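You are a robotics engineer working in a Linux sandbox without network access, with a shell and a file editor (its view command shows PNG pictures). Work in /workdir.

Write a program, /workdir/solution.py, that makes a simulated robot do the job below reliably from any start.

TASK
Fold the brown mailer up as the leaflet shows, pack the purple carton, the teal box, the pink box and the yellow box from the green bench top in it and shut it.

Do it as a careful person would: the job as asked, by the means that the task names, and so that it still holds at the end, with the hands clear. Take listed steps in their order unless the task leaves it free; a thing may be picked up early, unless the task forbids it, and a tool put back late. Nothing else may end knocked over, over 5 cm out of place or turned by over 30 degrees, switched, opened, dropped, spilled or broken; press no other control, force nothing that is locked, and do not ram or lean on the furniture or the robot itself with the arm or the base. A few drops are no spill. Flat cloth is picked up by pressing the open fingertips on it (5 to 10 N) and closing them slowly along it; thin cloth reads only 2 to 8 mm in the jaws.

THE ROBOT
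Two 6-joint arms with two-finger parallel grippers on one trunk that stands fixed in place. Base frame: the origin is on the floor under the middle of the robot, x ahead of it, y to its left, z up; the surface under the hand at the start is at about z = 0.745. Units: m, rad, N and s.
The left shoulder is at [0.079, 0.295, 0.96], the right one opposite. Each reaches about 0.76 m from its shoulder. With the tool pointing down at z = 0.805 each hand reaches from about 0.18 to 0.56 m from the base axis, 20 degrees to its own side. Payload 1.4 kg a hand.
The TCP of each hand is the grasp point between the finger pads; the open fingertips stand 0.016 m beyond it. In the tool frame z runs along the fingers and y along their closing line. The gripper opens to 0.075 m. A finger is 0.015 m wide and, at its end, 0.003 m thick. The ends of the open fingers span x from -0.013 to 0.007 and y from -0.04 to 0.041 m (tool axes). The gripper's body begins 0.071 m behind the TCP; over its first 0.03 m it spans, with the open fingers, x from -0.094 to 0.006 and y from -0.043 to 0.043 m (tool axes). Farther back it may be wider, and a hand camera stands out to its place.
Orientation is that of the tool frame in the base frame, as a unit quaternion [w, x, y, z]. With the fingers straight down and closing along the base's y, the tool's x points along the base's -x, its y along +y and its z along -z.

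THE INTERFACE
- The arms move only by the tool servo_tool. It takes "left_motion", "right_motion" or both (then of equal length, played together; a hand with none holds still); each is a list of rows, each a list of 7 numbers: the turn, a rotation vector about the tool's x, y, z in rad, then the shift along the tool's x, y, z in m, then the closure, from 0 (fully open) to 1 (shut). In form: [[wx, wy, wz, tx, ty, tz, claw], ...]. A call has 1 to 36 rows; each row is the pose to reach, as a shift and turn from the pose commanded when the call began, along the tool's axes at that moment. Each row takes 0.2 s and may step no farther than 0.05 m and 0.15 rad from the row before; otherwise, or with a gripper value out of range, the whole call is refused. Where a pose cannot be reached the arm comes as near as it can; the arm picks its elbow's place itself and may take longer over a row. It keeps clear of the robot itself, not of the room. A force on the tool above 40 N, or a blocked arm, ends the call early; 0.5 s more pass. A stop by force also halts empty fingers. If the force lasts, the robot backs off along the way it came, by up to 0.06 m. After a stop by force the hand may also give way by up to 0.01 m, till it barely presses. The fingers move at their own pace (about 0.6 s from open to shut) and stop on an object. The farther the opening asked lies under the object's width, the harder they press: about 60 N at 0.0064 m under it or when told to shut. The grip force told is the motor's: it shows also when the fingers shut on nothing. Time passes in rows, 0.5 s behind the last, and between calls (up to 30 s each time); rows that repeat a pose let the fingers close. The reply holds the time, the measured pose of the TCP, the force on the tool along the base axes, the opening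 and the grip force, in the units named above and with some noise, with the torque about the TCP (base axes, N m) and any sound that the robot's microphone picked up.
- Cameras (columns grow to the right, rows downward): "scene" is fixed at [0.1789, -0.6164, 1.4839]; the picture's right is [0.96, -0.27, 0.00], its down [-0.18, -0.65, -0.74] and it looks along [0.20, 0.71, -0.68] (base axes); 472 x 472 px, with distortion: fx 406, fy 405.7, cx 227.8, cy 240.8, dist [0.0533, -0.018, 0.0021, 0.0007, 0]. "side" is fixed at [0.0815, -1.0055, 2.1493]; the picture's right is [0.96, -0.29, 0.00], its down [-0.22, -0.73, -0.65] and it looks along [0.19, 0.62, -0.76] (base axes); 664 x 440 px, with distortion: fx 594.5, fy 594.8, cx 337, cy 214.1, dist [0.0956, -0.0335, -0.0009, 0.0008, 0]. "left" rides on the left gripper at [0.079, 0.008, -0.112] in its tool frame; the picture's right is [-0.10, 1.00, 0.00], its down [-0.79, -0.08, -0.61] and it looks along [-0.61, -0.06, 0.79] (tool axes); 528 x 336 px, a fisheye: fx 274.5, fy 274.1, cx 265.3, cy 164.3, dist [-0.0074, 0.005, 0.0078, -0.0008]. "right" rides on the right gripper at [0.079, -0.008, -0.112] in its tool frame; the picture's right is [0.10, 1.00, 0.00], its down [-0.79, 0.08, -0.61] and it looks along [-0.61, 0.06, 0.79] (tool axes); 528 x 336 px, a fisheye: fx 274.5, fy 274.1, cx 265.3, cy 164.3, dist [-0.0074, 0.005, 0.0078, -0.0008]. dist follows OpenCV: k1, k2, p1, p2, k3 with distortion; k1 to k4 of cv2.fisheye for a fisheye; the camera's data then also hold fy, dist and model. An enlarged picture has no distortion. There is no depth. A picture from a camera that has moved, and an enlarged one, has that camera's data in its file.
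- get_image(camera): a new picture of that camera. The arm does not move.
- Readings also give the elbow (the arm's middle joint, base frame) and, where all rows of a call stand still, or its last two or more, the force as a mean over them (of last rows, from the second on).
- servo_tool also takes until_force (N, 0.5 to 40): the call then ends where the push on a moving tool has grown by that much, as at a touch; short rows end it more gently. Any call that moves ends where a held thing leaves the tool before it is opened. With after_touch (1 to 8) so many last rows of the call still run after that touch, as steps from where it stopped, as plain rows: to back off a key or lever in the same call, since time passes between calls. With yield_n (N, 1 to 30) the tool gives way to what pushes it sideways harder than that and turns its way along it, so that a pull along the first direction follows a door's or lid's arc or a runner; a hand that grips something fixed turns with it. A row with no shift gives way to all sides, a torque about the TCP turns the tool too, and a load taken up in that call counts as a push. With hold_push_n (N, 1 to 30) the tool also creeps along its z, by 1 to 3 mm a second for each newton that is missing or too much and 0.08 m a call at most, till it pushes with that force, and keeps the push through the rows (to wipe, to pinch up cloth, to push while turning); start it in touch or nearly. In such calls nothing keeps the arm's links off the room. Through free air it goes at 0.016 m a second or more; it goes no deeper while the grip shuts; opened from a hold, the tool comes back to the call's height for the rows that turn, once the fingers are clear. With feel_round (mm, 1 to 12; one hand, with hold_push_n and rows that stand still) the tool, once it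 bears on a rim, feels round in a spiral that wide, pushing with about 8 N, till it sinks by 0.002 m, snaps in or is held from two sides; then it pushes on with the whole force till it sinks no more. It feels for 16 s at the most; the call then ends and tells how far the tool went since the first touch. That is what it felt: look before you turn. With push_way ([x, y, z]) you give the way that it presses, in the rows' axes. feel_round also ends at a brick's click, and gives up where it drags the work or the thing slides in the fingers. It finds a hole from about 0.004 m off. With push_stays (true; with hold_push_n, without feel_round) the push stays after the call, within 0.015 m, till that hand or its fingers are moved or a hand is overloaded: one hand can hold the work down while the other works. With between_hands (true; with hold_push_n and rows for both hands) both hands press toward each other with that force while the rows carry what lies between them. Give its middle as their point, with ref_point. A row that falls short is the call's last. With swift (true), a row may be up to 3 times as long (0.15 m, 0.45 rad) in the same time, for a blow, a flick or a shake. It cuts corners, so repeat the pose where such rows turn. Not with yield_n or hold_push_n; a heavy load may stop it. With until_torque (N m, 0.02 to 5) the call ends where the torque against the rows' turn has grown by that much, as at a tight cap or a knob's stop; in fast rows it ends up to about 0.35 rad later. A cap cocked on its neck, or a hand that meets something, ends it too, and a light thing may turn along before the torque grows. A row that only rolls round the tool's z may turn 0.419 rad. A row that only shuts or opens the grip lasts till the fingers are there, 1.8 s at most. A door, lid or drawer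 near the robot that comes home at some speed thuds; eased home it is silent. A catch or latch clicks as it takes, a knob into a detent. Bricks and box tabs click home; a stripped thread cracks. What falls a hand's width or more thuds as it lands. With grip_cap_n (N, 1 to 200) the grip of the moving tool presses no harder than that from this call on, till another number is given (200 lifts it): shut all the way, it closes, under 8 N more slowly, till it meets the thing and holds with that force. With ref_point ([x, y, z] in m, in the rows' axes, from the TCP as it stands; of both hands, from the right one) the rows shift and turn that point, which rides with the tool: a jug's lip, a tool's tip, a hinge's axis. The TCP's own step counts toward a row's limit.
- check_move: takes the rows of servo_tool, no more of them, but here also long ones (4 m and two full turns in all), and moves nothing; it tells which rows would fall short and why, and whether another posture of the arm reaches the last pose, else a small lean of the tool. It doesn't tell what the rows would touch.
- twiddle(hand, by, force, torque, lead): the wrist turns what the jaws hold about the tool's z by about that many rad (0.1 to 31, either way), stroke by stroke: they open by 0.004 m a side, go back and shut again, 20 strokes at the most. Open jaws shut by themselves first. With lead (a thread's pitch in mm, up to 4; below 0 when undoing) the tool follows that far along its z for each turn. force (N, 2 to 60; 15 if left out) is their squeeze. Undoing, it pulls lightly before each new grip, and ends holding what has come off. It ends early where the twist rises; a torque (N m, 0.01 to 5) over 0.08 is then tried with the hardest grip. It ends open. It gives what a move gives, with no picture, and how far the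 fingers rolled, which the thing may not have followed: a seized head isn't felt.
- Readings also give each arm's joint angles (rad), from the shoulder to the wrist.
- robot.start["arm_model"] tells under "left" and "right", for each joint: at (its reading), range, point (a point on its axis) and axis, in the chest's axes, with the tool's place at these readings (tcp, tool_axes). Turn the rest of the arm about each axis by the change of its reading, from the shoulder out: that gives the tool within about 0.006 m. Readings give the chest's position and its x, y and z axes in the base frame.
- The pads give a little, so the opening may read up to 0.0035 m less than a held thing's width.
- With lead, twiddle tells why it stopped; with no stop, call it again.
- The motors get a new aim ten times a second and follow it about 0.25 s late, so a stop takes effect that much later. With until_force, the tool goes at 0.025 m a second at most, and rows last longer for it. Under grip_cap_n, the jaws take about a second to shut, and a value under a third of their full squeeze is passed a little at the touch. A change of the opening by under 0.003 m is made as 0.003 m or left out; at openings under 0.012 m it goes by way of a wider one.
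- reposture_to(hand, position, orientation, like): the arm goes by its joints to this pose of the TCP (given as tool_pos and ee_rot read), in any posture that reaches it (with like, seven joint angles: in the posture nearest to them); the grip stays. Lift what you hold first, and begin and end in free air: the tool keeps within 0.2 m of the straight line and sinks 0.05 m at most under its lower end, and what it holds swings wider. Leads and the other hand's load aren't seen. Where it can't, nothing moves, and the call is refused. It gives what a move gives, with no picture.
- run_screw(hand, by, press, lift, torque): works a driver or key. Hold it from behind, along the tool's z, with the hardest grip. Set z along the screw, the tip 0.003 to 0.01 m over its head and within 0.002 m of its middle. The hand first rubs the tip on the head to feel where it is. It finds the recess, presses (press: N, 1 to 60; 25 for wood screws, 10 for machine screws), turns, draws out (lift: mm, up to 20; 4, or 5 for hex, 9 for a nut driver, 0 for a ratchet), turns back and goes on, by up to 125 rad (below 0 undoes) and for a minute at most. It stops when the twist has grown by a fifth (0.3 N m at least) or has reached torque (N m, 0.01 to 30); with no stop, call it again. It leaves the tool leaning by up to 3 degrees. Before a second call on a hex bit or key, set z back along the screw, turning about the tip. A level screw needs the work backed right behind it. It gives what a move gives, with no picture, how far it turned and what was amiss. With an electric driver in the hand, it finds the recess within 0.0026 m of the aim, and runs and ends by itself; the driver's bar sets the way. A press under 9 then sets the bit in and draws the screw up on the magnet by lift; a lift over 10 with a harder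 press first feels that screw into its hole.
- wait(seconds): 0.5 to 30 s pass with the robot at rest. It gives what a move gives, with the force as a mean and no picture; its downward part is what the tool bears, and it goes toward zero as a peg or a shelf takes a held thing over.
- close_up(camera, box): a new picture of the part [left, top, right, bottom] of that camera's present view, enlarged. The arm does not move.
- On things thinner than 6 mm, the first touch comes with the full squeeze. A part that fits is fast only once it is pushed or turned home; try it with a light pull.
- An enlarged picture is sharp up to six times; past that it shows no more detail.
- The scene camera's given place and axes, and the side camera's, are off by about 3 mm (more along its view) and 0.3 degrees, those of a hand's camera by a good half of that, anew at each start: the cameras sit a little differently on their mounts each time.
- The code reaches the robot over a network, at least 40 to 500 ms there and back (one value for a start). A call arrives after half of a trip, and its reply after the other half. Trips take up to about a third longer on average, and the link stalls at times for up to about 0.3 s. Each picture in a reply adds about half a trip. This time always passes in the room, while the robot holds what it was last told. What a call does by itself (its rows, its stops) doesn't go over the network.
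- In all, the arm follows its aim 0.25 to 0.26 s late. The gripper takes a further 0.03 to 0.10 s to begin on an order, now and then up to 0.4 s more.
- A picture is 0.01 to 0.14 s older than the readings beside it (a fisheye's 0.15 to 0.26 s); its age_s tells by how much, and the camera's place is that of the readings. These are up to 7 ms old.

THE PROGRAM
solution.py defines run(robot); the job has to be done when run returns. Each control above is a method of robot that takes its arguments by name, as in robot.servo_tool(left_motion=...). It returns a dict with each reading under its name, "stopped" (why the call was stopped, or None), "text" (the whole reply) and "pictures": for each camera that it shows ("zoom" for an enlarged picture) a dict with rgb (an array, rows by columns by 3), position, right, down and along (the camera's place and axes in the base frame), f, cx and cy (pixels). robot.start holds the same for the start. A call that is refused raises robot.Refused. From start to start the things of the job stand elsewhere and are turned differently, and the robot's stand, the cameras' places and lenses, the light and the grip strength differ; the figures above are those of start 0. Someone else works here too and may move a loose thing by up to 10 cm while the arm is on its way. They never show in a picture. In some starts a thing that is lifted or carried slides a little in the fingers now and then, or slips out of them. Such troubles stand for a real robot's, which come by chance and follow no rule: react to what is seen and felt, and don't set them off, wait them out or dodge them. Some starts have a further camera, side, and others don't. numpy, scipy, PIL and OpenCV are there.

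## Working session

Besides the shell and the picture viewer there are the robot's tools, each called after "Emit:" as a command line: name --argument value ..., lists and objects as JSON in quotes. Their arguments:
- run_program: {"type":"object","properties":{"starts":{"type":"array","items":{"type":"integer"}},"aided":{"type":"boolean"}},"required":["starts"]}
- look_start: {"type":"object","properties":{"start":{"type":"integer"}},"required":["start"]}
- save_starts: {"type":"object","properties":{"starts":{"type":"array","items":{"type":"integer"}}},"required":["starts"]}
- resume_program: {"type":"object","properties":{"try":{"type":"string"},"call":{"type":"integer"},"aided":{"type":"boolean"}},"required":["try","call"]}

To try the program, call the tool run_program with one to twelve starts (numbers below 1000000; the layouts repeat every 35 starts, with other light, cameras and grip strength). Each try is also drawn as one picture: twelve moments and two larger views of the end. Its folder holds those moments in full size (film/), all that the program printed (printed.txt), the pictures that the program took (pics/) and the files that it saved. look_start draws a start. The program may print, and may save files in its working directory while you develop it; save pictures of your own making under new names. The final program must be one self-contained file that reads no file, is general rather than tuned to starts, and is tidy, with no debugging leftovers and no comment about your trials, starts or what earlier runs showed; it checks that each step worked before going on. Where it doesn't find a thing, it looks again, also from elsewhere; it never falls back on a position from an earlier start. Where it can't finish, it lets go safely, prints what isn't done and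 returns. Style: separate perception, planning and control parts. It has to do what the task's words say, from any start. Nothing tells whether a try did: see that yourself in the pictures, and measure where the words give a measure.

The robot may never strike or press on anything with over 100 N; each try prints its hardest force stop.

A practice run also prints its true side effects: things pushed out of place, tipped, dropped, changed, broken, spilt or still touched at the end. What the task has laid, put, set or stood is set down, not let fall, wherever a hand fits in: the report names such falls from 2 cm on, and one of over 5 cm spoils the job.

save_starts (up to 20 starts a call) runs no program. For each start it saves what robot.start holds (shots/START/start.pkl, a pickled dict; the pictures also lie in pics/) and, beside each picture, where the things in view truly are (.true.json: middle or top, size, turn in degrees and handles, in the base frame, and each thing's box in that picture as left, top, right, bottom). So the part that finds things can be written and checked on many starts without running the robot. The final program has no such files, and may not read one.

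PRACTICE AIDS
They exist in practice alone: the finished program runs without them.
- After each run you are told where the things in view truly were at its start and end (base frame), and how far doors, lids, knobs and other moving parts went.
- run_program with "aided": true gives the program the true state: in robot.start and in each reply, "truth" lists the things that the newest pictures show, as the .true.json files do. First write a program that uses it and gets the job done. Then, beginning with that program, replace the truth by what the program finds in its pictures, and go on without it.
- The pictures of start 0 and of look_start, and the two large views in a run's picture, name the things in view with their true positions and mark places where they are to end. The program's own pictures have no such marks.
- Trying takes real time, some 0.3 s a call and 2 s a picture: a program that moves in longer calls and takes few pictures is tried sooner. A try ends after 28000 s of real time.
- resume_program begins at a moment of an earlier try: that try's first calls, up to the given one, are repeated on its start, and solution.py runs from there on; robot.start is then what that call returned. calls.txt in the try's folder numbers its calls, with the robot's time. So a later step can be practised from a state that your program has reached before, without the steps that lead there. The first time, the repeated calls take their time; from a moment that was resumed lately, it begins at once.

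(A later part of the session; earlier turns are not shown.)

```bash
cd /workdir; cat src/6_job.py
```

```text
# ======================================================================================
# The job
# ======================================================================================

class Job:
    """The steps of the job. Each looks whether it has worked, and tries again if not."""

    def __init__(self, robot):
        self.rig = Rig(robot)
        self.hands = self.rig.hands
        self.eyes = Eyes(self.rig)
        self.boxes = {name: Box(name, size) for name, size in BOX_SIZES.items()}
        self.place, self.bench, self.carrier = None, None, None
        self.angles = dict.fromkeys(PANELS, 0.0)

    def steps(self):
        return [("find the mailer and the boxes", self.survey),
                ("clear the boxes out of the way", self.clear_bench),
                ("raise the front wall", self.raise_front_wall),
                ("raise the back wall", self.raise_back_wall),
                ("fold the ears in", self.fold_ears),
                ("roll the side walls in", self.roll_sides),
                ("pack the boxes", self.pack),
                ("fold the lid's flaps and shut it", self.shut_lid)]

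    # ---- Shared means ----------------------------------------------------------------

    def move(self, **arguments):
        """Moves in the mailer's frame."""
        self.rig.move(self.place, **arguments)

    def aim(self, hand):
        """The hand's present target in the mailer's frame."""
        return self.hands[hand].aim.moved(inverse(self.place))

    def until(self, done, action, trouble, tries=3, unsure=None):
        """Repeats an action until it has worked."""
        for _ in range(tries):
            if done():
                return
            try:
                action()
            except Failed as failure:
                print(f"Trying again: {failure}.")
                self.let_go()
                if unsure is not None:
                    self.look(HANDS, unsure)
        if not done():
            raise Failed(trouble)

    def let_go(self):
        """Sets down what is carried, opens both hands and takes them away."""
        if self.carrier:
            hand, height = self.carrier
            self.carrier, aim = None, self.hands[hand].aim
            self.rig.move(**{hand: [aim.shifted(z=height - aim.tip[2, 3])]}, speed=50)
        self.rig.move(**{name: [hand.aim.relaxed()] for name, hand in self.hands.items()}, grip=200)
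        for name, hand in self.hands.items():
            free = hand.aim.opened(min(WIDEST, max(hand.width + 12, 28)))
            if hand.aim.tip[2, 3] < 920:
                self.rig.move(**{name: [free, free, free.backed(60)]})
            self.rig.move(**{name: [resting(name)]})

    def look(self, hands, unsure=None):
        """Measures the mailer's place, and the angles in `unsure`, with free hands and fixed cameras."""
        unsure = unsure or {}
        away = {hand: [watching(hand)] for hand in hands if apart(self.hands[hand].aim.tip, watching(hand).tip)[0] > 1}
        if away:
            self.rig.move(**away, speed=220, hold=1)
        cameras = [*hands, *self.eyes.fixed]
        for wide in (False, True):
            if wide:
                yaws = bench_place(self.place)[2] + np.arange(-60, 61, 10)
                self.place = search_mailer([self.eyes.whole(camera) for camera in cameras], self.angles, yaws)
            points = carried(self.place, folded(OUTLINES, self.angles))
            views = [self.eyes.close(camera, points) for camera in cameras]
            place, angles, misfit = fit_mailer(views, self.place, self.angles, unsure)
            if misfit < .05:
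                break
        if misfit > .15:
            raise Failed("the mailer does not look as it should")
        self.place, self.angles = place, angles

    def grasp(self, hand, target, opening, widths, lead=70):
        """Comes in along the fingers, shuts them and checks what they hold."""
        wide = target.opened(opening)
        self.move(**{hand: [wide.backed(lead), wide.backed(25), wide]}, hold=1)
        self.rig.settle(hand)
        if apart(self.hands[hand].tip, self.hands[hand].aim.tip)[0] > 12:
            raise Failed(f"the {hand} hand has met something")
        self.shut(hand, widths)

    def shut(self, hand, widths):
        self.rig.move(**{hand: [self.hands[hand].aim.opened(0)]}, hold=3, grip=200)
        if not widths[0] < self.hands[hand].width < widths[1]:
            raise Failed(f"the {hand} hand has missed its hold")

    def release(self, hand, opening=30, lead=70):
        slack = self.hands[hand].aim.relaxed()
        free = slack.opened(opening)
        self.rig.move(**{hand: [slack, free, free, free.backed(lead), resting(hand).opened(opening)]})

    def bring(self, hand, hold, place, weight):
        """Slides the mailer, held so, to a place and presses it on the bench there."""
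        self.rig.move(place, **{hand: [hold.shifted(z=2)]}, speed=80)
        self.place = place
        self.move(**{hand: [hold, hold.pressing(-weight * Z)]}, hold=1)

    def push_over(self, hand, target_at, stages, holder):
        """Pushes a panel over in stages, fitting the force to how far the fingers trail."""
        extra, ends = 0, [*stages, stages[-1], stages[-1]]
        for start, end in zip(ends, ends[1:]):
            path = [target_at(angle, extra) for angle in np.linspace(start, end, int((end - start) / 8) + 2)[1:]]
            self.move(**{hand: path, OTHER[hand]: [holder(target) for target in path]}, speed=50, hold=1)
            way = self.place[:3, :3] @ unit(target_at(end, 5).force)
            lag = (self.hands[hand].aim.tip - self.hands[hand].tip)[:3, 3] @ way
            if end == stages[-1] and lag < 2:
                break
            extra = np.clip(extra + .9 * lag / self.hands[hand].softness(way), -3, 5)
        return extra

    # ---- Finding things --------------------------------------------------------------

    def survey(self):
        for _ in range(3):
            if self.calibrate():
                break
        else:
            raise Failed("the flat mailer was not found")
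        views = []
        for postures in zip(*[surveying(hand) for hand in HANDS]):
            self.rig.move(**{hand: [posture] for hand, posture in zip(HANDS, postures)}, speed=220, hold=1)
            views += [self.eyes.whole(hand) for hand in HANDS]
        self.bench = measure_bench(views)
        self.calibrate_fixed_cameras()
        for box in self.boxes.values():
            if not self.locate(box, views):
                self.find(box)

    def calibrate(self):
        """Finds the blank, and from views of it the errors of both arms' readings."""
        self.rig.move(**{hand: surveying(hand)[:1] for hand in HANDS}, hold=1)
        views = [self.eyes.whole(camera) for camera in (*HANDS, *self.eyes.fixed)]
        blank = search_mailer(views, {}, np.arange(-180, 180, 10))
        blank = fit_mailer(views, blank, {}, {})[0]
        sightings = {hand: [] for hand in HANDS}
        for postures in zip(*[[watching(hand), *calibrating(hand, blank), watching(hand)] for hand in HANDS]):
            self.rig.move(**{hand: [posture] for hand, posture in zip(HANDS, postures)}, speed=200, hold=1)
            for name, hand in self.hands.items():
                view = self.eyes.whole(name)
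                camera = fit_camera(view, blank, aim_camera(view, blank) if len(sightings[name]) < 3 else view.place, 1)
                if camera is not None:
                    seen = camera @ inverse(view.place) @ hand.tip @ hand.arm.mount(hand.arm.errors)
                    sightings[name].append((hand.joints, hand.lag, seen))
                    hand.arm.calibrate(sightings[name])
        self.place, good = blank, True
        for name, hand in self.hands.items():
            kept = sightings[name]
            if len(kept) >= 7:
                misses = hand.arm.calibrate(kept)
                kept = list(itertools.compress(kept, misses < max(2.5, 2.5 * np.median(misses))))
            if len(kept) < 7 or hand.arm.calibrate(kept).max() > 6:
                hand.arm.errors, good = 0 * hand.arm.errors, False
        return good

    def calibrate_fixed_cameras(self):
        """Corrects the fixed cameras against the blank, and gives up those that see too little of it."""
        cameras, self.eyes.fixed = self.eyes.fixed, {}
        self.look(HANDS)
        self.rig.move(**{hand: surveying(hand)[-1:] for hand in HANDS}, speed=220)
        self.eyes.fixed = cameras
        for camera in list(cameras):
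            view = self.eyes.close(camera, carried(self.place, BORDER))
            place = fit_camera(view, self.place, aim_camera(view, self.place), .3)
            if place is None:
                del cameras[camera]
            else:
                cameras[camera] = place @ inverse(view.place) @ cameras[camera]

    def ground_at(self, point):
        """The height of what lies on the bench at a point: the blank or nothing."""
        local = carried(inverse(self.place), point)
        flat = ["base"] if self.angles["back"] > 30 else PANELS
        return CARD if any(depth_in(PANELS[name][1], local) > 0 for name in flat) else 0

    def locate(self, box, views, near=None):
        point = search_box(views, box, near)
        place = None if point is None else fit_box(views, box, point, self.ground_at(point))
        if place is not None:
            box.place = place
        return place is not None

    def find(self, box):
        """Looks for a box all over the bench, from ever lower."""
        for drop in (0, 50):
            for postures in zip(*[[watching(hand), *surveying(hand)] for hand in HANDS]):
                self.rig.move(**{hand: [posture.shifted(z=-drop * (self.angles["back"] < 30))]
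                                 for hand, posture in zip(HANDS, postures)}, speed=220, hold=1)
                if self.locate(box, [self.eyes.whole(camera) for camera in (*HANDS, *self.eyes.fixed)]):
                    return self.rig.move(**{hand: [resting(hand)] for hand in HANDS}, speed=220)
        raise Failed(f"the {box.name} was not found")

    # ---- Moving the boxes ------------------------------------------------------------

    def others(self, box):
        return [other for other in self.boxes.values() if other is not box and not other.packed]

    def travel(self, hand, target):
        """Goes to a target above the boxes, whatever way the wrist has to turn."""
        here = self.hands[hand].aim
        here = here.shifted(z=max(0, 830 - here.tip[2, 3])).opened(target.opening)
        midway = Target(self.hands[hand].arm.halfway(here.tip, target.tip))
        self.rig.move(**{hand: [here, midway.shifted(z=max(0, 880 - midway.tip[2, 3])), target]}, speed=200, spin=50, hold=1)

    def draw_nearer(self, hand, box):
        start, end = dragging(self.hands[hand].arm, box)
        self.travel(hand, start.shifted(z=45))
        self.rig.move(**{hand: [start.shifted(z=8), start, start.pressing(-6 * Z)]}, speed=50, hold=1)
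        self.rig.move(**{hand: [end.pressing(-6 * Z), end.relaxed(), end.shifted(z=70)]}, speed=60)
        box.place = shift(*.8 * (end.tip - start.tip)[:3, 3]) @ box.place
        self.travel(hand, surveying(hand)[1])
        if not self.locate(box, [self.eyes.whole(hand)], box.place[:2, 3]):
            self.find(box)

    def hover(self, hand, box, grasp):
        """Looks at a box from over its grasp. Tells whether it still lies where it was."""
        target, was = Target(box.place @ grasp, WIDEST).backed(HOVER), box.place
        self.travel(hand, target)
        if not self.locate(box, [self.eyes.whole(hand)], was[:2, 3]):
            self.find(box)
            return False
        turn = wrapped(bench_place(box.place)[2] - bench_place(was)[2], 180)
        box.place = pose(was[:3, :3] @ rotation(Z * np.radians(turn)), box.place[:3, 3])
        return length((box.place - was)[:3, 3]) < 15 and abs(turn) < 12

    def pick(self, hand, box, grasp, squared, width):
        """Grips a box. Returns the tip's pose in the box's frame."""
        target = Target(box.place @ grasp, WIDEST)
        self.rig.move(**{hand: [target.backed(30), target]}, speed=90, hold=1)
        self.rig.settle(hand)
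        self.rig.move(**{hand: [target.opened(0)]}, hold=6, grip=25)
        if not width - 5 < self.hands[hand].width < width + 2.5:
            self.rig.move(**{hand: [target, target, target.backed(HOVER)]}, grip=200)
            raise Slipped(f"the {box.name} is not in the jaws")
        miss = (inverse(target.tip) @ self.hands[hand].tip)[:3, 3]
        self.carrier = hand, target.tip[2, 3]
        return squared @ shift(miss[0], 0, miss[2])

    def set_down(self, hand, target, room):
        """Lowers what is carried until it stands, and leaves it there."""
        self.rig.move(**{hand: [target.shifted(z=3), target.shifted(z=-1).pressing(-2 * Z)]}, speed=40, hold=1,
                      carrying=True)
        if (self.hands[hand].tip - target.tip)[2, 3] > 3:
            self.rig.move(**{hand: [target.shifted(z=-2).pressing(-5 * Z)]}, hold=1, carrying=True)
        free, self.carrier = target.opened(min(WIDEST, self.hands[hand].width + room)), None
        self.rig.move(**{hand: [free, free, free, free.backed(30), free.backed(HOVER)]}, speed=110, grip=200)

    def transfer(self, hand, box, places):
        """Takes a box to one of the places. Tells whether it has."""
        for _ in range(4):
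            plan = plan_transfer(self.hands[hand].arm, box, self.bench, self.others(box), places)
            if plan is None:
                return False
            grasp, squared, width, place = plan
            if self.hover(hand, box, grasp):
                held = Target(self.pick(hand, box, grasp, squared, width))
                place = on_bench(*bench_place(place), self.ground_at(place[:3, 3]))
                height, start = carrying_height(box, place, self.others(box)), self.hands[hand].aim
                try:
                    self.rig.move(**{hand: [start.shifted(z=height), held.moved(place).shifted(z=height)]},
                                  speed=130, carrying=True)
                    self.set_down(hand, held.moved(place), 30)
                except Failed as failure:
                    self.carrier = None if isinstance(failure, Slipped) else self.carrier
                    place = self.hands[hand].tip @ inverse(held.tip)
                    raise
                finally:
                    box.place = on_bench(*bench_place(place), self.ground_at(place[:3, 3]))
                return True
        return False

    def park(self, box, reserved=()):
        """Takes a box to the bench's left end, by way of the middle if need be."""
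        relay = [on_bench(RELAY[0] + dx, RELAY[1], yaw) for dx in (0, 40) for yaw in range(-180, 180, 15)]
        for _ in range(6):
            hand = "left" if box.place[1, 3] > RELAY[1] - 50 else "right"
            if self.hands[OTHER[hand]].aim.tip[2, 3] < 920:
                self.rig.move(**{OTHER[hand]: [resting(OTHER[hand])]}, speed=220)
< truncated lines 289-439 >
...("front", "back"), ears):
                    if self.angles[ear] < 60:
                        self.fold_ear(hand, wall)
                self.rig.move(**{hand: [resting(hand)]})
                self.release(OTHER[hand])
                self.look(HANDS, unsure)

            self.until(lambda: min(self.angles[ear] for ear in ears) >= 60, attempt, f"a {hand} ear stands out", 4, unsure)

    def hold_front_wall(self, hand):
        [[taken], [upright]] = [for_hand(hand, [handle(angle)])[hand] for angle in (self.angles["front"], 90)]
        self.rig.move(**{hand: [resting(hand)]}, speed=220)
        self.grasp(hand, taken, 40, (1, 5), 85)
        self.bring(hand, upright, self.bench.for_folding, 14)
        self.angles["front"] = 90
        return upright

    def fold_ear(self, hand, wall):
        ear, wall_angle, top = f"{hand} {wall} ear", self.angles[wall], 148
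        start = max(0, self.angles[ear])
        ready, leaving = ear_push(wall, wall_angle, start, 0, 14), ear_push(wall, wall_angle, 55, 0)
        self.move(**for_hand(hand, [ready.shifted(70, -15, 55), ready.shifted(50, 0, 10), ready]), hold=1)
        self.move(**for_hand(hand, [ear_push(wall, wall_angle, angle) for angle in np.linspace(start, top, 15)]), speed=60)
        self.rig.wait(12 if wall == "back" else 2)
        self.move(**for_hand(hand, [ear_push(wall, wall_angle, angle, max(0, (angle - 80) / (top - 80)))
                                    for angle in np.linspace(top, 55, 7)[1:]]), speed=50)
        self.move(**for_hand(hand, [leaving.shifted(50, 0, 10), leaving.shifted(70, -15, 55)]))
        self.angles[ear] = 82

    def roll_sides(self):
        for hand in ("right", "left"):
            outer, top, inner = (f"{hand} {panel}" for panel in ("outer", "top", "inner"))
            unsure = {outer: (-3, 95), "front": (45, 100), "back": (40, 100)}
            unrolled = {**unsure, top: (-3, 90), inner: (-3, 75)}

            def attempt():
                if hand == "left":
                    hold = last_hold = self.hold_right_wall(self.bench.for_left_side)
                else:
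                    if self.angles[outer] < 15 and self.angles[top] < 20:
                        self.crease_right_side()
                    hold, last_hold = self.hold_back_ear()
                self.roll_side(hand, hold, last_hold)
                self.lock_side(hand, hold, last_hold)
                self.release(OTHER[hand])
                self.look(HANDS, unsure)
                if self.angles[outer] < 80:
                    raise Failed(f"the {hand} side wall has sprung back")

            self.until(lambda: self.angles[outer] >= 80, attempt, f"the {hand} side wall is not locked", 4, unrolled)

    def crease_right_side(self):
        """Bends the right side up, so that a finger gets under it while the mailer lies flat."""
        hold = self.hold_front_wall("left")
        self.look(["right"], {"back": (40, 100)})
        self.get_under("right", hold)
        self.move(right=[side_raise(outer) for outer in (30, 45, 60, 70, 70, 55, 40, 20)], speed=80)
        self.move(right=[side_approach(275, 30), side_approach(275, 90)])
        self.release("left")
        self.angles.update({"right outer": 35, "right top": 1, "right inner": 1})
        self.look(HANDS, {"right outer": (-3, 60), "back": (40, 100)})
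        if self.angles["right outer"] < 15:
            raise Failed("the right side has not come up")

    def hold_back_ear(self):
        """The left hand holds the back wall by its ear. Returns that hold and the one that pulls it upright."""
        self.rig.move(left=[resting("left")], speed=220)
        self.grasp("left", ear_hold(self.angles["back"], self.angles["left back ear"]).mirrored(), 40, (1, 5))
        leaning_back, upright = [ear_hold(back, 95).mirrored() for back in (74, 88)]
        self.bring("left", leaning_back, self.bench.for_folding, 4)
        self.angles.update({"back": 74, "left back ear": 92})
        self.look(["right"], {"back": (55, 100)})
        return leaning_back, upright

    def hold_right_wall(self, place):
        self.rig.move(right=[resting("right")], speed=220)
        self.grasp("right", side_hold(45), 34, (6.5, 12), 80)
        hold = Target(inverse(self.place) @ self.hands["right"].tip, 0)
        self.bring("right", hold, place, 8)
        self.look(["left"])
        return hold

    def get_under(self, hand, hold):
        """Puts the fingers under a side; if that lies flat, the holding hand tips the mailer for it."""
        far_edge = -240 if hand == "right" else 99
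        tilt = np.sign(far_edge) * np.degrees(56 / (242 + abs(far_edge))) * (self.angles[f"{hand} outer"] < 15)
        self.move(**{OTHER[hand]: [hold, hold.moved(turn_about(far_edge * X, Y, tilt))]},
                  **for_hand(hand, [side_approach(275, 90), side_approach(275, 14)]))
        self.move(**for_hand(hand, [side_approach(215, 14)]), speed=80, hold=1)
        self.move(**{OTHER[hand]: [hold, hold.pressing(-9 * Z)]}, **for_hand(hand, [side_raise(18)]), speed=50, hold=1)

    def roll_side(self, hand, hold, last_hold):
        """Raises a side and rolls it over the ears. It may be half rolled from an earlier attempt."""
        outer, curl = self.angles[f"{hand} outer"], self.angles[f"{hand} top"] + self.angles[f"{hand} inner"]
        if curl < 40:
            self.get_under(hand, hold)
            curl, path = 60, [*(side_raise(angle) for angle in (30, 45, 60, 75, 90)), side_roll(90, 60)]
        else:
            ready = side_roll(outer, curl, 25).relaxed()
            self.move(**for_hand(hand, [ready.shifted(z=60), ready, side_roll(outer, curl).relaxed()]), speed=100, hold=1)
            path = [side_roll(*angles).pressing(-.8 * X) for angles in np.linspace((outer, curl + 10), (90, curl + 25), 6)]
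            curl += 25
        shares = np.clip(np.linspace(-.5, 2, len(path)), 0, 1)
        self.move(**{OTHER[hand]: [hold.toward(last_hold, share).pressing(-9 * Z) for share in shares]},
                  **for_hand(hand, path), speed=60, hold=2)
        self.move(**for_hand(hand, [side_roll(90, angle) for angle in np.linspace(curl, 165, 9)[1:]]), speed=60, hold=1)

    def lock_side(self, hand, hold, last_hold):
        """Squeezes the rolled wall together and presses its tabs home, if need be with the other hand eased."""
        for holder, opening in ((last_hold.pressing(-9 * Z), 18), (hold.toward(last_hold, .6).pressing(-3 * Z), 14)):
            self.move(**for_hand(hand, [side_hold(35).opened(opening)]), **{OTHER[hand]: [holder]}, speed=50, hold=1)
            self.move(**for_hand(hand, [side_hold(35)]), hold=3, grip=200)
            if not 6.5 < self.hands[hand].width < 14:
                raise Failed(f"the {hand} side wall is not between the fingers")
            for height, grip in ((35, 15), (27, 15), (18, 13)):
                self.move(**for_hand(hand, [side_hold(height).pressing(-1.6 * grip * Z)]), speed=12, hold=2, grip=grip)
                clicked = "click" in self.rig.heard
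                if clicked:
                    break
            self.move(**{hand: [Target(inverse(self.place) @ self.hands[hand].tip, 0)]})
            self.move(**{hand: [self.aim(hand).opened(13)]}, hold=1, grip=200)
            if clicked:
                break
        self.release(hand, 24, 110)
        self.angles.update({f"{hand} outer": 90, f"{hand} top": 80, f"{hand} inner": 100, f"{hand} front ear": 90,
                            f"{hand} back ear": 90, "front": 88, "back": 88})

    # ---- Packing ---------------------------------------------------------------------

    def pack(self):
        if apart(self.place, self.bench.for_folding)[0] > 20 or apart(self.place, self.bench.for_folding)[1] > 10:
            self.hold_right_wall(self.bench.for_folding)
            self.release("right")
        for name in PACKING:
            box = self.boxes[name]
            self.until(lambda: box.packed, lambda: self.pack_box(box), f"the {name} is not in the mailer", 5)
        self.rig.move(left=[resting("left")], speed=220)

    def pack_box(self, box):
        arm, others = self.hands["left"].arm, self.others(box)
        choices = [(arm.margins([box.place @ grasp])[0], index) for index, grasp in enumerate(packing_grasps(box))
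                   if can_take(arm, [box.place], grasp, self.bench, others, .06)[0]]
        if not choices:
            return self.park(box)
        if max(choices)[1]:
            box.place = box.place @ turn_about(np.zeros(3), Z, 180)
        grasp = packing_grasps(box)[0]
        if not self.hover("left", box, grasp):
            return None
        self.look(["right"])
        self.rig.move(right=[resting("right")], speed=220)
        held = Target(self.pick("left", box, grasp, grasp, box.size[1]))
        goal, start = held.moved(self.place @ packed_pose(box)), self.hands["left"].aim
        way_up = self.place[:3, :3] @ ((packed_pose(box) @ held.tip)[0, 2] * -1, -.07, 1)
        above, near = (goal.shifted(*height * way_up) for height in (80, 30))
        beside = above.shifted(*self.place[:3, :3] @ (-165 - PACKING[box.name][0], 0, 0))
        try:
            low = carrying_height(box, beside.tip, others)
            self.rig.move(left=[start.shifted(z=low), beside.shifted(z=start.tip[2, 3] + low + 5 - beside.tip[2, 3]),
                                beside, above], speed=130, hold=1, carrying=True)
            self.rig.move(left=[near], speed=70, hold=1, carrying=True)
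            self.rig.settle("left")
            self.set_down("left", goal, 9)
        except Slipped:
            self.carrier = None
            print(f"The {box.name} has slipped.")
        box.packed = self.shows_inside(box, above)
        if not box.packed:
            self.let_go()
            self.find(box)
        return None

    def shows_inside(self, box, above):
        self.rig.move(left=[above.opened(WIDEST).shifted(z=25)], hold=1)
        point = search_box([self.eyes.whole("left")], box, self.place[:2, 3], 40)
        self.rig.move(left=[above.shifted(*self.place[:3, :3] @ (-200, 0, 25))], speed=200)
        return point is not None and (np.abs(carried(inverse(self.place), point)[:2]) < (85, 55)).all()

    # ---- The lid ---------------------------------------------------------------------

    def shut_lid(self):
        unsure = {"lid": (-10, 95), "tuck": (-5, 150), "left wing": (-5, 140), "right wing": (-5, 140)}

        def attempt():
            self.look(HANDS, unsure)
            self.hold_right_wall(self.bench.for_folding)
            self.fold_wing("left")
            self.release("right")
            self.rig.move(left=[self.hands["left"].aim.pressing(-6 * Z)], hold=1)
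            self.angles["left wing"] = 172
            self.look(["right"], {"lid": (-12, 12)})
            self.fold_wing("right")
            self.rig.wait(4)
            self.leave_wing("right")
            self.angles["right wing"] = 95
            self.look(["right"], {"lid": (-12, 12), "right wing": (-5, 140)})
            self.fold_tuck()
            self.close_lid()
            self.look(HANDS, {"lid": (-10, 95)})

        self.until(lambda: self.angles["lid"] > 85, attempt, "the lid is not shut", 1)

    def fold_wing(self, hand):
        """Folds a wing flat against the lid, and ends pinching both."""
        ready = wing_push(0, 0, 14).opened(0)
        self.rig.move(**{hand: [resting(hand).opened(0)]}, speed=220)
        self.move(**for_hand(hand, [ready.backed(50), ready]))
        self.move(**for_hand(hand, [wing_push(angle) for angle in range(0, 151, 15)]), speed=60, hold=1)
        self.move(**for_hand(hand, [WING_PINCH]), hold=3, grip=200)
        if not 4 < self.hands[hand].width < 8:
            raise Failed(f"the {hand} wing is not folded")

    def leave_wing(self, hand, frame=np.eye(4), lever=40):
        path = [wing_push(angle, max(0, (angle - 97) / 53), lever=lever).moved(frame) for angle in range(165, 70, -15)]
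        self.move(**for_hand(hand, path), speed=50)
        self.rig.move(**{hand: [self.hands[hand].aim.backed(70), resting(hand)]})

    def fold_tuck(self):
        """The left hand tips the lid; the right folds the tuck and ends with it squeezed toward the lid."""
        pinch = self.aim("left").relaxed()
        self.move(left=[pinch.moved(lid_turn(angle)).pressing(-4 * Z) for angle in np.linspace(6, LID_TIPPED, 6)],
                  speed=50, spin=17, hold=1)
        pinch, start = self.aim("left"), np.clip(self.angles["tuck"], 0, 70)

        def target_at(angle, extra):
            return tuck_push(angle, np.interp(angle - start, (0, 15, 105), (0, 2.2, 3.8)) + extra)

        def holder(push):
            moment = push.torque + np.cross((push.tip - pinch.tip)[:3, 3], push.force)
            return Target(pinch.tip, 0, pinch.force - .7 * push.force * (1, 1, 0), -.8 * moment * X)

        ready = tuck_push(start, 0, 16)
        self.move(right=[ready.shifted(170, 0, 15), ready])
        self.move(right=[tuck_push(start, 0, 4)], speed=50)
        self.push_over("right", target_at, [start, *[angle for angle in (40, 75, 105) if angle > start + 10]], holder)
        self.move(right=[tuck_push(105, 0, 0).pressing(-3 * Z).opened(36)], left=[pinch], hold=5, grip=14)

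    def close_lid(self):
        """The right hand guides the tuck in behind the front wall, then presses the lid home."""
        span = max(self.hands["right"].width, 40)
        self.leave_wing("left", lid_turn(LID_TIPPED), 26)
        reach = span / 2 / sind(32.5)
        self.move(right=[lid_jaws(on_lid("tuck", lid, 115, reach), lid - 32.5, span, force=-2.5 * Z).opened(36)
                         for lid in (46, 52, 58, 66, 69)], speed=40, spin=17, hold=1)

        def pressing(lid, slope, opening, force, gap=0):
            return lid_jaws(on_lid("lid", lid, 90, reach, gap), slope, min(opening, WIDEST), True, -force * Z)

        self.move(right=[pressing(70, 28, span + 4, 3), pressing(71, 20, span + 10, 3), pressing(72, 8, span + 18, 3),
                         pressing(73, 0, WIDEST, 3)], speed=40, spin=17, hold=1, grip=200)
        self.move(right=[pressing(lid, 0, WIDEST, force) for lid, force in ((80, 3), (90, 5), (90, 14))],
                  speed=40, spin=17, hold=2)
        self.move(right=[pressing(90, 0, WIDEST, 0, gap) for gap in (0, 15, 120)])
        self.angles.update({"lid": 90, "tuck": 90, "left wing": 92, "right wing": 92})


def run(robot):
    job = Job(robot)
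    steps = job.steps()
    for index, (_, step) in enumerate(steps):
        try:
            step()
        except (Failed, robot.Refused) as failure:
            print(f"Stopped: {failure}. Not done: {'; '.join(name for name, _ in steps[index:])}.")
            try:
                job.let_go()
            except (Failed, robot.Refused) as further:
                print(f"The hands could not be taken clear: {further}.")
            return
    print("The mailer is folded, packed and shut.")
```

```bash
cd /workdir; grep -n "^def \|^class \|^[A-Z_]* =" src/4_planning.py; sed -n '/^def handle/,$p' src/4_planning.py
```

```text
5:class Target:
44:def for_hand(hand, targets):
49:def fingertip(point, attitude, opening=0):
53:def behind(panel, angles, x, y, gap=0):
58:def inward(panel, angles):
62:def pushing(panel, angles, x, y, gap, attitude, force):
68:def pinching(panel, angles, x, y, pointing, face):
77:def watching(hand):
82:def resting(hand):
86:def surveying(hand):
93:def calibrating(hand, blank):
106:RELAY = (370, 15)           # where the right hand leaves a box for the left
107:HOVER = 85
109:HAND_HULL = np.array([(0, 38, 0, 6), (0, -38, 0, 6), (0, 50, -82, 14), (0, -50, -82, 14), (-85, 35, -94, 14),
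113:def box_grasp(box, lean, azimuth):
120:def box_grasps(box):
132:def can_stand(arm, tips, bench, others, margin):
144:def can_take(arm, places, grasp, bench, others, margin):
150:def plan_transfer(arm, box, bench, others, places):
167:def parking_places(arm, box, bench, others):
182:def dragging(arm, box):
190:def carrying_height(box, place, others):
199:PACKING = {"purple carton": (24, 34, 180, 21, 0), "pink box": (-45, -3, -90, 0, 11),
203:def packing_grasps(box):
207:def packed_pose(box):
216:PRESSING_SPOTS = folded(inner_points(15, 14), {}) * (1, 1, 0)
219:def next_slide(place, goal, bench):
233:def sliding(arm, start, end, bench):
253:FRONT_DEPTH = 68
254:HOLDING_DOWN = fingertip((-25, 32, 1), (20, 150, 90))
257:def spanning_front(angle, span, inner=0, outer=0, height=-3):
267:def front_push(angle, force):
276:def front_hold(angle):
280:def propped(place, angle):
285:def back_hold(angle, slant=29, x=-118, y=108):
289:def back_turn(start, angle):
301:SIDE_GRIP = -22         # far enough to the front for the hand's body to miss the lid
304:def handle(angle):
308:def ear_push(wall, wall_angle, angle, effort=1, gap=3):
318:def ear_hold(back, ear):
322:def side_jaws(point, outward, forward, opening=0, force=(0, 0, 0)):
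328:def side_roll(outer, curl, gap=2):
340:def side_approach(x, height):
344:def side_raise(outer):
348:def side_hold(height):
354:WING_HEIGHT = 122
355:LID_TIPPED = 42
358:def wing_jaws(point, opening):
363:def wing_push(angle, effort=1, gap=3, lever=40):
371:WING_PINCH = wing_jaws(np.array([65, 60.4 - 2 * CARD, WING_HEIGHT]), 2 * CARD).opened(0)
374:def lid_turn(angle):
378:def on_lid(panel, lid, tuck, distance, gap=0):
383:def lid_jaws(pad, slope, opening, rear=False, force=(0, 0, 0)):
390:def tuck_push(angle, force, gap=2):
def handle(angle):
    return pinching("front", {"front": angle}, 50, -85, (-sind(20), cosd(20)), -1)


def ear_push(wall, wall_angle, angle, effort=1, gap=3):
    if wall == "back":
        give, azimuth = lookup(angle, [(0, 0, 20), (30, 3, 16), (60, 1.5, 12), (90, 0, 9.7), (150, -5, 5)])
        attitude, y = (42, azimuth, -15), 78
    else:
        give, attitude, y = 0, (38, np.interp(angle, (0, 60, 140), (-20, 0, 10)), 180), -78
    ear = f"right {wall} ear"
    return pushing(ear, {wall: wall_angle + give, ear: angle}, 135, y, gap, attitude, effort * (.5 + angle / 200))


def ear_hold(back, ear):
    return pinching("right back ear", {"back": back, "right back ear": ear}, 122, 88, (-sind(42), -cosd(42)), 1)


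def side_jaws(point, outward, forward, opening=0, force=(0, 0, 0)):
    """Jaws that close along x, with the inner pad at a point, leaning outward and to the robot."""
    axes = axes_along(-np.array([sind(outward), -sind(forward) * cosd(outward), cosd(forward) * cosd(outward)]), -Y)
    return Target(pose(axes, point - axes[:, 1] * opening / 2), opening).pressing(force, (0, opening / 2, 0))


def side_roll(outer, curl, gap=2):
    """One pad raises the side and curls it over; the other comes down outside the outer wall."""
    angles, total = {"right outer": outer, "right top": curl / 2, "right inner": curl / 2}, outer + curl
    outward, forward = lookup(total, [(0, 60, 0), (60, 55, 5), (135, 22, 13), (195, 18, 13), (250, 0, 13)])
    slant = max(0, 107 - outward - total)
    point = behind("right inner", angles, 240 - 28 * cosd(slant), SIDE_GRIP, gap + 28 * sind(slant))
    outside = 98 + 68 * cosd(outer) + np.interp(total, (200, 245), (20, 6))
    opening = np.interp(total, (120, 150), (0, 1)) * (outside - point[0]) / cosd(outward)
    force = np.interp(total, (0, 60, 135, 270), (.3, .7, 1.4, 2.3)) * inward("right inner", angles)
    return side_jaws(point, outward, forward, min(WIDEST, opening), force)


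def side_approach(x, height):
    return side_jaws(np.array([x, SIDE_GRIP, height]), 60, 0)


def side_raise(outer):
    return side_roll(outer, outer * 8 / 15 - 1)


def side_hold(height):
    return side_jaws(np.array([94.7, SIDE_GRIP, height]), 0, 13)


# ---- The lid -------------------------------------------------------------------------

WING_HEIGHT = 122
LID_TIPPED = 42


def wing_jaws(point, opening):
    """Jaws from the side, closing along y, with the front pad at a point."""
    return fingertip(point + Y * opening / 2, (68, 0, 180), opening)


def wing_push(angle, effort=1, gap=3, lever=40):
    """The front pad folds the wing in, while the other comes behind the lid."""
    angles = {**WALLS_UP, "right wing": angle}
    point = behind("right wing", angles, 87.4 + lever, WING_HEIGHT + 57.6, gap)
    force = effort * np.interp(angle, (0, 20, 150), (0, .6, 1.8)) * inward("right wing", angles)
    return wing_jaws(point, max(0, 72 - point[1])).pressing(force)


WING_PINCH = wing_jaws(np.array([65, 60.4 - 2 * CARD, WING_HEIGHT]), 2 * CARD).opened(0)


def lid_turn(angle):
    return turn_about((0, 59, 69.4), X, angle)


def on_lid(panel, lid, tuck, distance, gap=0):
    """A point on the outside of the lid or the tuck, at a distance from the crease between them."""
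    return behind(panel, {**WALLS_UP, "lid": lid, "tuck": tuck}, 30, 242 + distance * (1 if panel == "tuck" else -1), gap)


def lid_jaws(pad, slope, opening, rear=False, force=(0, 0, 0)):
    """Jaws astride the tuck's crease, with the front or the rear pad at a point."""
    way, sign = Y * cosd(slope) + Z * sind(slope), -1 if rear else 1
    tip = pose(axes_along(np.cross(way, X), X), pad + sign * way * opening / 2)
    return Target(tip, opening).pressing(force, (0, sign * opening / 2, 0))


def tuck_push(angle, force, gap=2):
    """The front pad pushes the tuck of the tipped lid round, while the rear one comes over the lid."""
    push = force * inward("tuck", {**WALLS_UP, "lid": LID_TIPPED, "tuck": angle})
    slope, opening = lookup(angle, [(0, 12, 68), (50, 7, 68), (80, 7, 68), (105, 7, 58)])
    return lid_jaws(on_lid("tuck", LID_TIPPED, angle, 45, gap), slope, opening, force=push)
```

```bash
cd /workdir; cat src/hook.py; sed -n 1,75p src/4_planning.py
```

```text
import os, pickle, sys, time, traceback, copy

def _short(k):
    k=k.replace('brown mailer ','').replace('wall top','top').replace(' wall','').replace('lid wing','wing').replace('tuck flap','tuck')
    return k
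def _tiny(k): return k.replace('right ','R').replace('left ','L').replace('front ear','fe').replace('back ear','be').replace('front','f').replace('back','b')
def _f(v,d=0): return '('+' '.join(f'{x:.{d}f}' for x in v)+')'

class Spy:
    def __init__(s,robot):
        s.r,s.n,s.start,s.Refused,s.things,s.t=robot,0,robot.start,robot.Refused,{},0
        s.out=open('log.txt','w');s.take(robot.start);s.shown={};s.offset=np.eye(4);s.pics=[];s.fric=[]
    def take(s,r):
        s.t=r.get('t',s.t);s.last=r
        if r.get('truth') is not None:
            s.fresh={t['name'] for t in r['truth']}
            for t in r['truth']: s.things[t['name']]=t
    def __getattr__(s,name):
        def call(**k):
            try: r=getattr(s.r,name)(**k)
            except s.Refused as e: s.say('!! refused',name,e);raise
            s.n+=1;s.take(r)
            if r.get('stopped') or 'out of reach' in r['text'] or r.get('heard'):
                s.say('!!' if not r.get('heard') or r.get('stopped') else '..',*[l for l in r['text'].split('\n') if not l.startswith(('t:','left_','right_','left joint','right joint','chest','stops so far'))])
            return r
        return call
    def say(s,*a): print(f'#{s.n} {s.t:.0f}s',*a,file=s.out,flush=True)
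    def angles(s): return {_short(k):t['now'] for k,t in s.things.items() if 'now' in t and k.startswith('brown')}
    def true_place(s,name='brown mailer'):
        t=s.things.get(name)
        if t: return s.offset@on_bench(t['centre'][0]*1000,t['centre'][1]*1000,t['yaw']+(90 if name!='brown mailer' else 0))
    def news(s):
        out=[]
        for k,v in s.angles().items():
            if abs(v-s.shown.get(k,0))>=(1 if k in('front','back') and 85<v<95 else 2): s.shown[k]=v;out.append(f'{_tiny(k)}={v:.0f}')
        for k in ('brown mailer',*BOX_SIZES):
            t=s.things.get(k)
            if t:
                v=np.r_[np.array(t['centre'])*1000-[0,0,745],t['yaw'],t.get('tilt',0)]
                if k[0]!='b' and 'brown mailer' in s.things and s.angles().get('left inner',0)>80:
                    m=s.things['brown mailer'];w=bench_place(inverse(on_bench(m['centre'][0]*1000,m['centre'][1]*1000,m['yaw']))@on_bench(v[0],v[1],v[3]+90))
                    if abs(w[0])<150: v[:2]=w[:2];v[3]=wrapped(w[2],90)
                if np.abs(v-s.shown.get(k,999)).max()>=3: s.shown[k]=v;out.append(('M' if k[0]=='b' else k[:2])+_f(v))
        return ' '.join(out)

def _caller():
    f=sys._getframe(2);names=[]
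    while f and len(names)<2:
        if isinstance(f.f_locals.get('self'),Job) and f.f_code.co_name not in('move','until','attempt','look','pick','locate') and f.f_code.co_name[0] not in '<_': names.append(f.f_code.co_name)
        f=f.f_back
    return names[0] if names else '?'

def _slim(p): return {**{k:v for k,v in p.items() if k!='rgb'},'png':cv2.imencode('.png',p['rgb'])[1]}

def run(robot):
    spy=Spy(robot);resume=HOOK.get('resume');states={};looks=[]
    if resume:
        first,st=pickle.load(open(f'/workdir/runs/{resume[0]}/states.pkl','rb'));st=st[resume[1]];spy.start=first;spy.n=resume[1]
    first=spy.start
    job=Job(spy);rig=job.rig
    if resume:
        for h,hand in job.hands.items():
            hand.read(robot.start);e,hand.sent,(tip,op,F,M),rest=st['hands'][h];hand.arm.errors=e;hand.adrift=False;hand.order=Order(Target(tip,op,F,M),*rest)
        for k,v in st['job'].items(): setattr(job,k,v)
        job.bench=st['bench'] and Bench(*st['bench'])
        for k,v in st['boxes'].items(): job.boxes[k].__dict__.update(v)
        job.eyes.fixed,job.eyes.tints,spy.offset=st['fixed'],st['tints'],st['offset'];spy.things={**st['things'],**spy.things}
    def save(step):
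        states[spy.n]=copy.deepcopy(dict(step=step,hands={h:(x.arm.errors,x.sent,(x.aim.tip,x.aim.opening,x.aim.force,x.aim.torque),(x.order.tcp,x.order.ordered,x.order.planned,x.order.way)) for h,x in job.hands.items()},
            bench=job.bench and (job.bench.front,job.bench.back,job.bench.left),job={k:v for k,v in job.__dict__.items() if k not in('rig','hands','eyes','boxes','bench') and not callable(v)},boxes={k:b.__dict__ for k,b in job.boxes.items()},fixed=job.eyes.fixed,tints=job.eyes.tints,offset=spy.offset,things=spy.things))
    def dump():
        pickle.dump((first,states),open('states.pkl','wb'));pickle.dump(looks,open('looks.pkl','wb'));pickle.dump(spy.fric,open('fric.pkl','wb'))
    move0=rig.move
    def move(frame=np.eye(4),**k):
        try: move0(frame,**k)
        except Failed as e: spy.say('!! failed',_caller(),e);raise
        L=[];W=job.place if job.place is not None else np.eye(4)
        for h in HANDS:
            if h in k:
                x=job.hands[h];T,A=inverse(W)@x.tip,inverse(W)@x.aim.tip;F=W[:3,:3].T@x.aim.force;r=np.degrees(rotation_vector(T@inverse(A)))
                L.append(f"{h[0]}{_f(A[:3,3])}e{_f((T-A)[:3,3])}"+(f'r{_f(r)}' if length(r)>3 else '')+(f'F{_f(F)}' if length(F)>.5 else '')+(f'w{x.width:.1f}' if abs(x.width-x.aim.opening)>1.5 else '')+('R'+_f(spy.last[h+'_wrist_force']) if length(np.array(spy.last[h+'_wrist_force']))>22 else ''))
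                if length(F)<.01: spy.fric.append((h,x.order.way.copy(),x.order.ordered-x.joints,x.joints,k.get('hold',0),_caller()))
        spy.say(_caller(),*L,'|',spy.news())
    rig.move=move
    init0=View.__init__
    def init(v,picture,place,tint): init0(v,picture,place,tint);v.raw=(picture,tint)
    View.__init__=init
    def keep(kind,views,**k): looks.append(dict(kind=kind,n=spy.n,who=_caller(),views=[(_slim(v.raw[0]),v.place,v.raw[1]) for v in views],true=spy.true_place(),angles=spy.angles(),things=copy.deepcopy(spy.things),offset=spy.offset,**copy.deepcopy(k)))
    G=globals();fit0=G['fit_mailer']
    def fit(views,place,angles,unsure,*a,**k):
        t=time.process_time();out=fit0(views,place,angles,unsure,*a,**k);t=time.process_time()-t;keep('mailer',views,place=place,given=angles,unsure=unsure,out=out)
        p,a,mis=out;T=spy.true_place();TA=spy.angles()
        if T is None:
            spy.say('LOOK',_caller(),_f(bench_place(p)),' '.join(f'{_tiny(k)}={a[k]:.0f}' for k in unsure),f'mis {mis:.3f}');return out
        d=bench_place(inverse(T)@p);bad=[k for k in unsure if k in TA and abs(a[k]-TA[k])>10];off=length(np.array(d[:2]))>6 or abs(d[2])>3.5
        spy.say('LOOK',_caller(),'d'+_f(d,1),' '.join(f'{_tiny(k)}={a[k]:.0f}/{TA.get(k,np.nan):.0f}' for k in unsure),f'mis {mis:.3f} {t:.1f}s','!! OFF' if (bad or off) and job.bench is not None else '')
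        if HOOK.get('fix') and job.bench is not None and (bad or off or mis>.05): return (T if off else p),{**a,**{k:TA[k] for k in bad}},0
        return out
    G['fit_mailer']=fit
    cam0=G['fit_camera']
    def cam(view,blank,place,*a):
        out=cam0(view,blank,place,*a);keep('camera',[view],blank=blank,place=place,out=out)
        spy.say('CAM',None if out is None else _f(apart(view.place,out),1));return out
    G['fit_camera']=cam
    bench0=G['measure_bench']
    def bench(views):
        out=bench0(views);keep('bench',views);spy.say('BENCH',_f((out.front,out.back,out.left)));return out
    G['measure_bench']=bench
    cal0=job.calibrate
    def cal():
        ok=cal0();T=spy.true_place()
        if T is not None: spy.offset=job.place@inverse(T)@spy.offset
        spy.say('CAL',ok,'' if T is None else _f(bench_place(inverse(T)@job.place),1),*[_f(x.arm.errors/Arm.ERROR_SIZES,1) for x in job.hands.values()]);return ok
    job.calibrate=cal
    acal0=Arm.calibrate
    def acal(a,S):
        m=acal0(a,S)
        if len(S)>=7: spy.say('ARM',a.side,_f(m,1))
        return m
    Arm.calibrate=acal
    loc0=job.locate
    def locate(box,views,near=None):
        was=box.place;ok=loc0(box,views,near);T=spy.true_place(box.name);keep('box',views,name=box.name,near=near,out=box.place if ok else None,mailer=job.place)
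        d=None if T is None or not ok else bench_place(inverse(T)@box.place);d=d and (d[0],d[1],wrapped(d[2],180))
        off=T is not None and (not ok or length(np.array(d[:2]))>7 or abs(d[2])>8)
        spy.say('BOX',box.colour,ok,_f(bench_place(box.place)) if ok else '','d'+_f(d,1) if d else '','!! OFF' if off else '')
        if off and HOOK.get('fix') and box.name in spy.fresh: box.place=on_bench(*bench_place(T),job.ground_at(T[:3,3]));return True
        return ok
    job.locate=locate
    look0=job.look
    def look(*a,**k):
        look0(*a,**k);save('look')
    job.look=look
    global print
    import builtins
    def print(*a,**k):
        if 'file' not in k: spy.say('!! PRINT',*a)
        builtins.print(*a,**k)
    try:
        if HOOK.get('script'): exec(HOOK['script'],dict(G,job=job,spy=spy,rig=rig));return
        steps=job.steps()[HOOK.get('first',0):HOOK.get('last',99)]
        for name,step in steps:
            save(name);dump();spy.say('== STEP',name,'|',spy.news())
            try: step()
            except (Failed,robot.Refused) as e:
                print(f'Stopped in {name}: {e}');save('failed');job.let_go();break
        else: save('end');spy.say('== END',spy.news(),{_tiny(k):round(v) for k,v in spy.angles().items()})
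    except Exception:
        print(traceback.format_exc())
    finally: dump()
# ======================================================================================
# Planning
# ======================================================================================

class Target:
    """A pose of the fingertips, the jaws' opening, and the force and torque to exert there."""

    def __init__(self, tip, opening=None, force=(0, 0, 0), torque=(0, 0, 0)):
        self.tip, self.opening = tip, opening
        self.force, self.torque = np.array(force, float), np.array(torque, float)

    def pressing(self, force, at=(0, 0, 0)):
        """With a further force, at a point given in the tool's axes."""
        torque = np.cross(self.tip[:3, :3] @ at, force)
        return Target(self.tip, self.opening, self.force + force, self.torque + torque)

    def opened(self, opening):
        return Target(self.tip, opening, self.force, self.torque)

    def relaxed(self):
        return Target(self.tip, self.opening)

    def backed(self, distance):
        return Target(self.tip @ shift(z=-distance), self.opening)

    def shifted(self, x=0, y=0, z=0):
        return Target(shift(x, y, z) @ self.tip, self.opening)

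    def moved(self, matrix):
        axes = matrix[:3, :3]
        return Target(matrix @ self.tip, self.opening, axes @ self.force, axes @ self.torque)

    def mirrored(self):
        flip = np.array([-1, 1, 1])
        tip = np.diag([*flip, 1]) @ self.tip @ np.diag([1, -1, 1, 1])
        return Target(tip, self.opening, flip * self.force, -flip * self.torque)

    def toward(self, other, share):
        return Target(between(self.tip, other.tip, share), other.opening,
                      self.force + share * (other.force - self.force),
                      self.torque + share * (other.torque - self.torque))


def for_hand(hand, targets):
    """Targets on the mailer's right side, or their mirror images for the left hand."""
    return {hand: [target if hand == "right" else target.mirrored() for target in targets]}


def fingertip(point, attitude, opening=0):
    return Target(pose(leaning(*attitude), point), opening)


def behind(panel, angles, x, y, gap=0):
    """A point at a gap from the outer face of a panel."""
    return carried(panel_poses(angles)[panel], (x, y, -CARD / 2 - gap))


def inward(panel, angles):
    return panel_poses(angles)[panel][:3, 2]


def pushing(panel, angles, x, y, gap, attitude, force):
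    """Shut fingers that push on the outer face of a panel."""
    point = np.maximum(behind(panel, angles, x, y, gap), (-np.inf, -np.inf, 7))
    return fingertip(point, attitude).pressing(force * inward(panel, angles))


def pinching(panel, angles, x, y, pointing, face):
    """Jaws on both faces of a panel, pointing along a direction of the blank."""
    along = unit([*pointing, 0])
    axes = np.column_stack([np.cross(face * Z, along), face * Z, along])
    return Target(panel_poses(angles)[panel] @ pose(axes, (x, y, 0)), 0)


# ---- Where to look from (base frame) -------------------------------------------------
```

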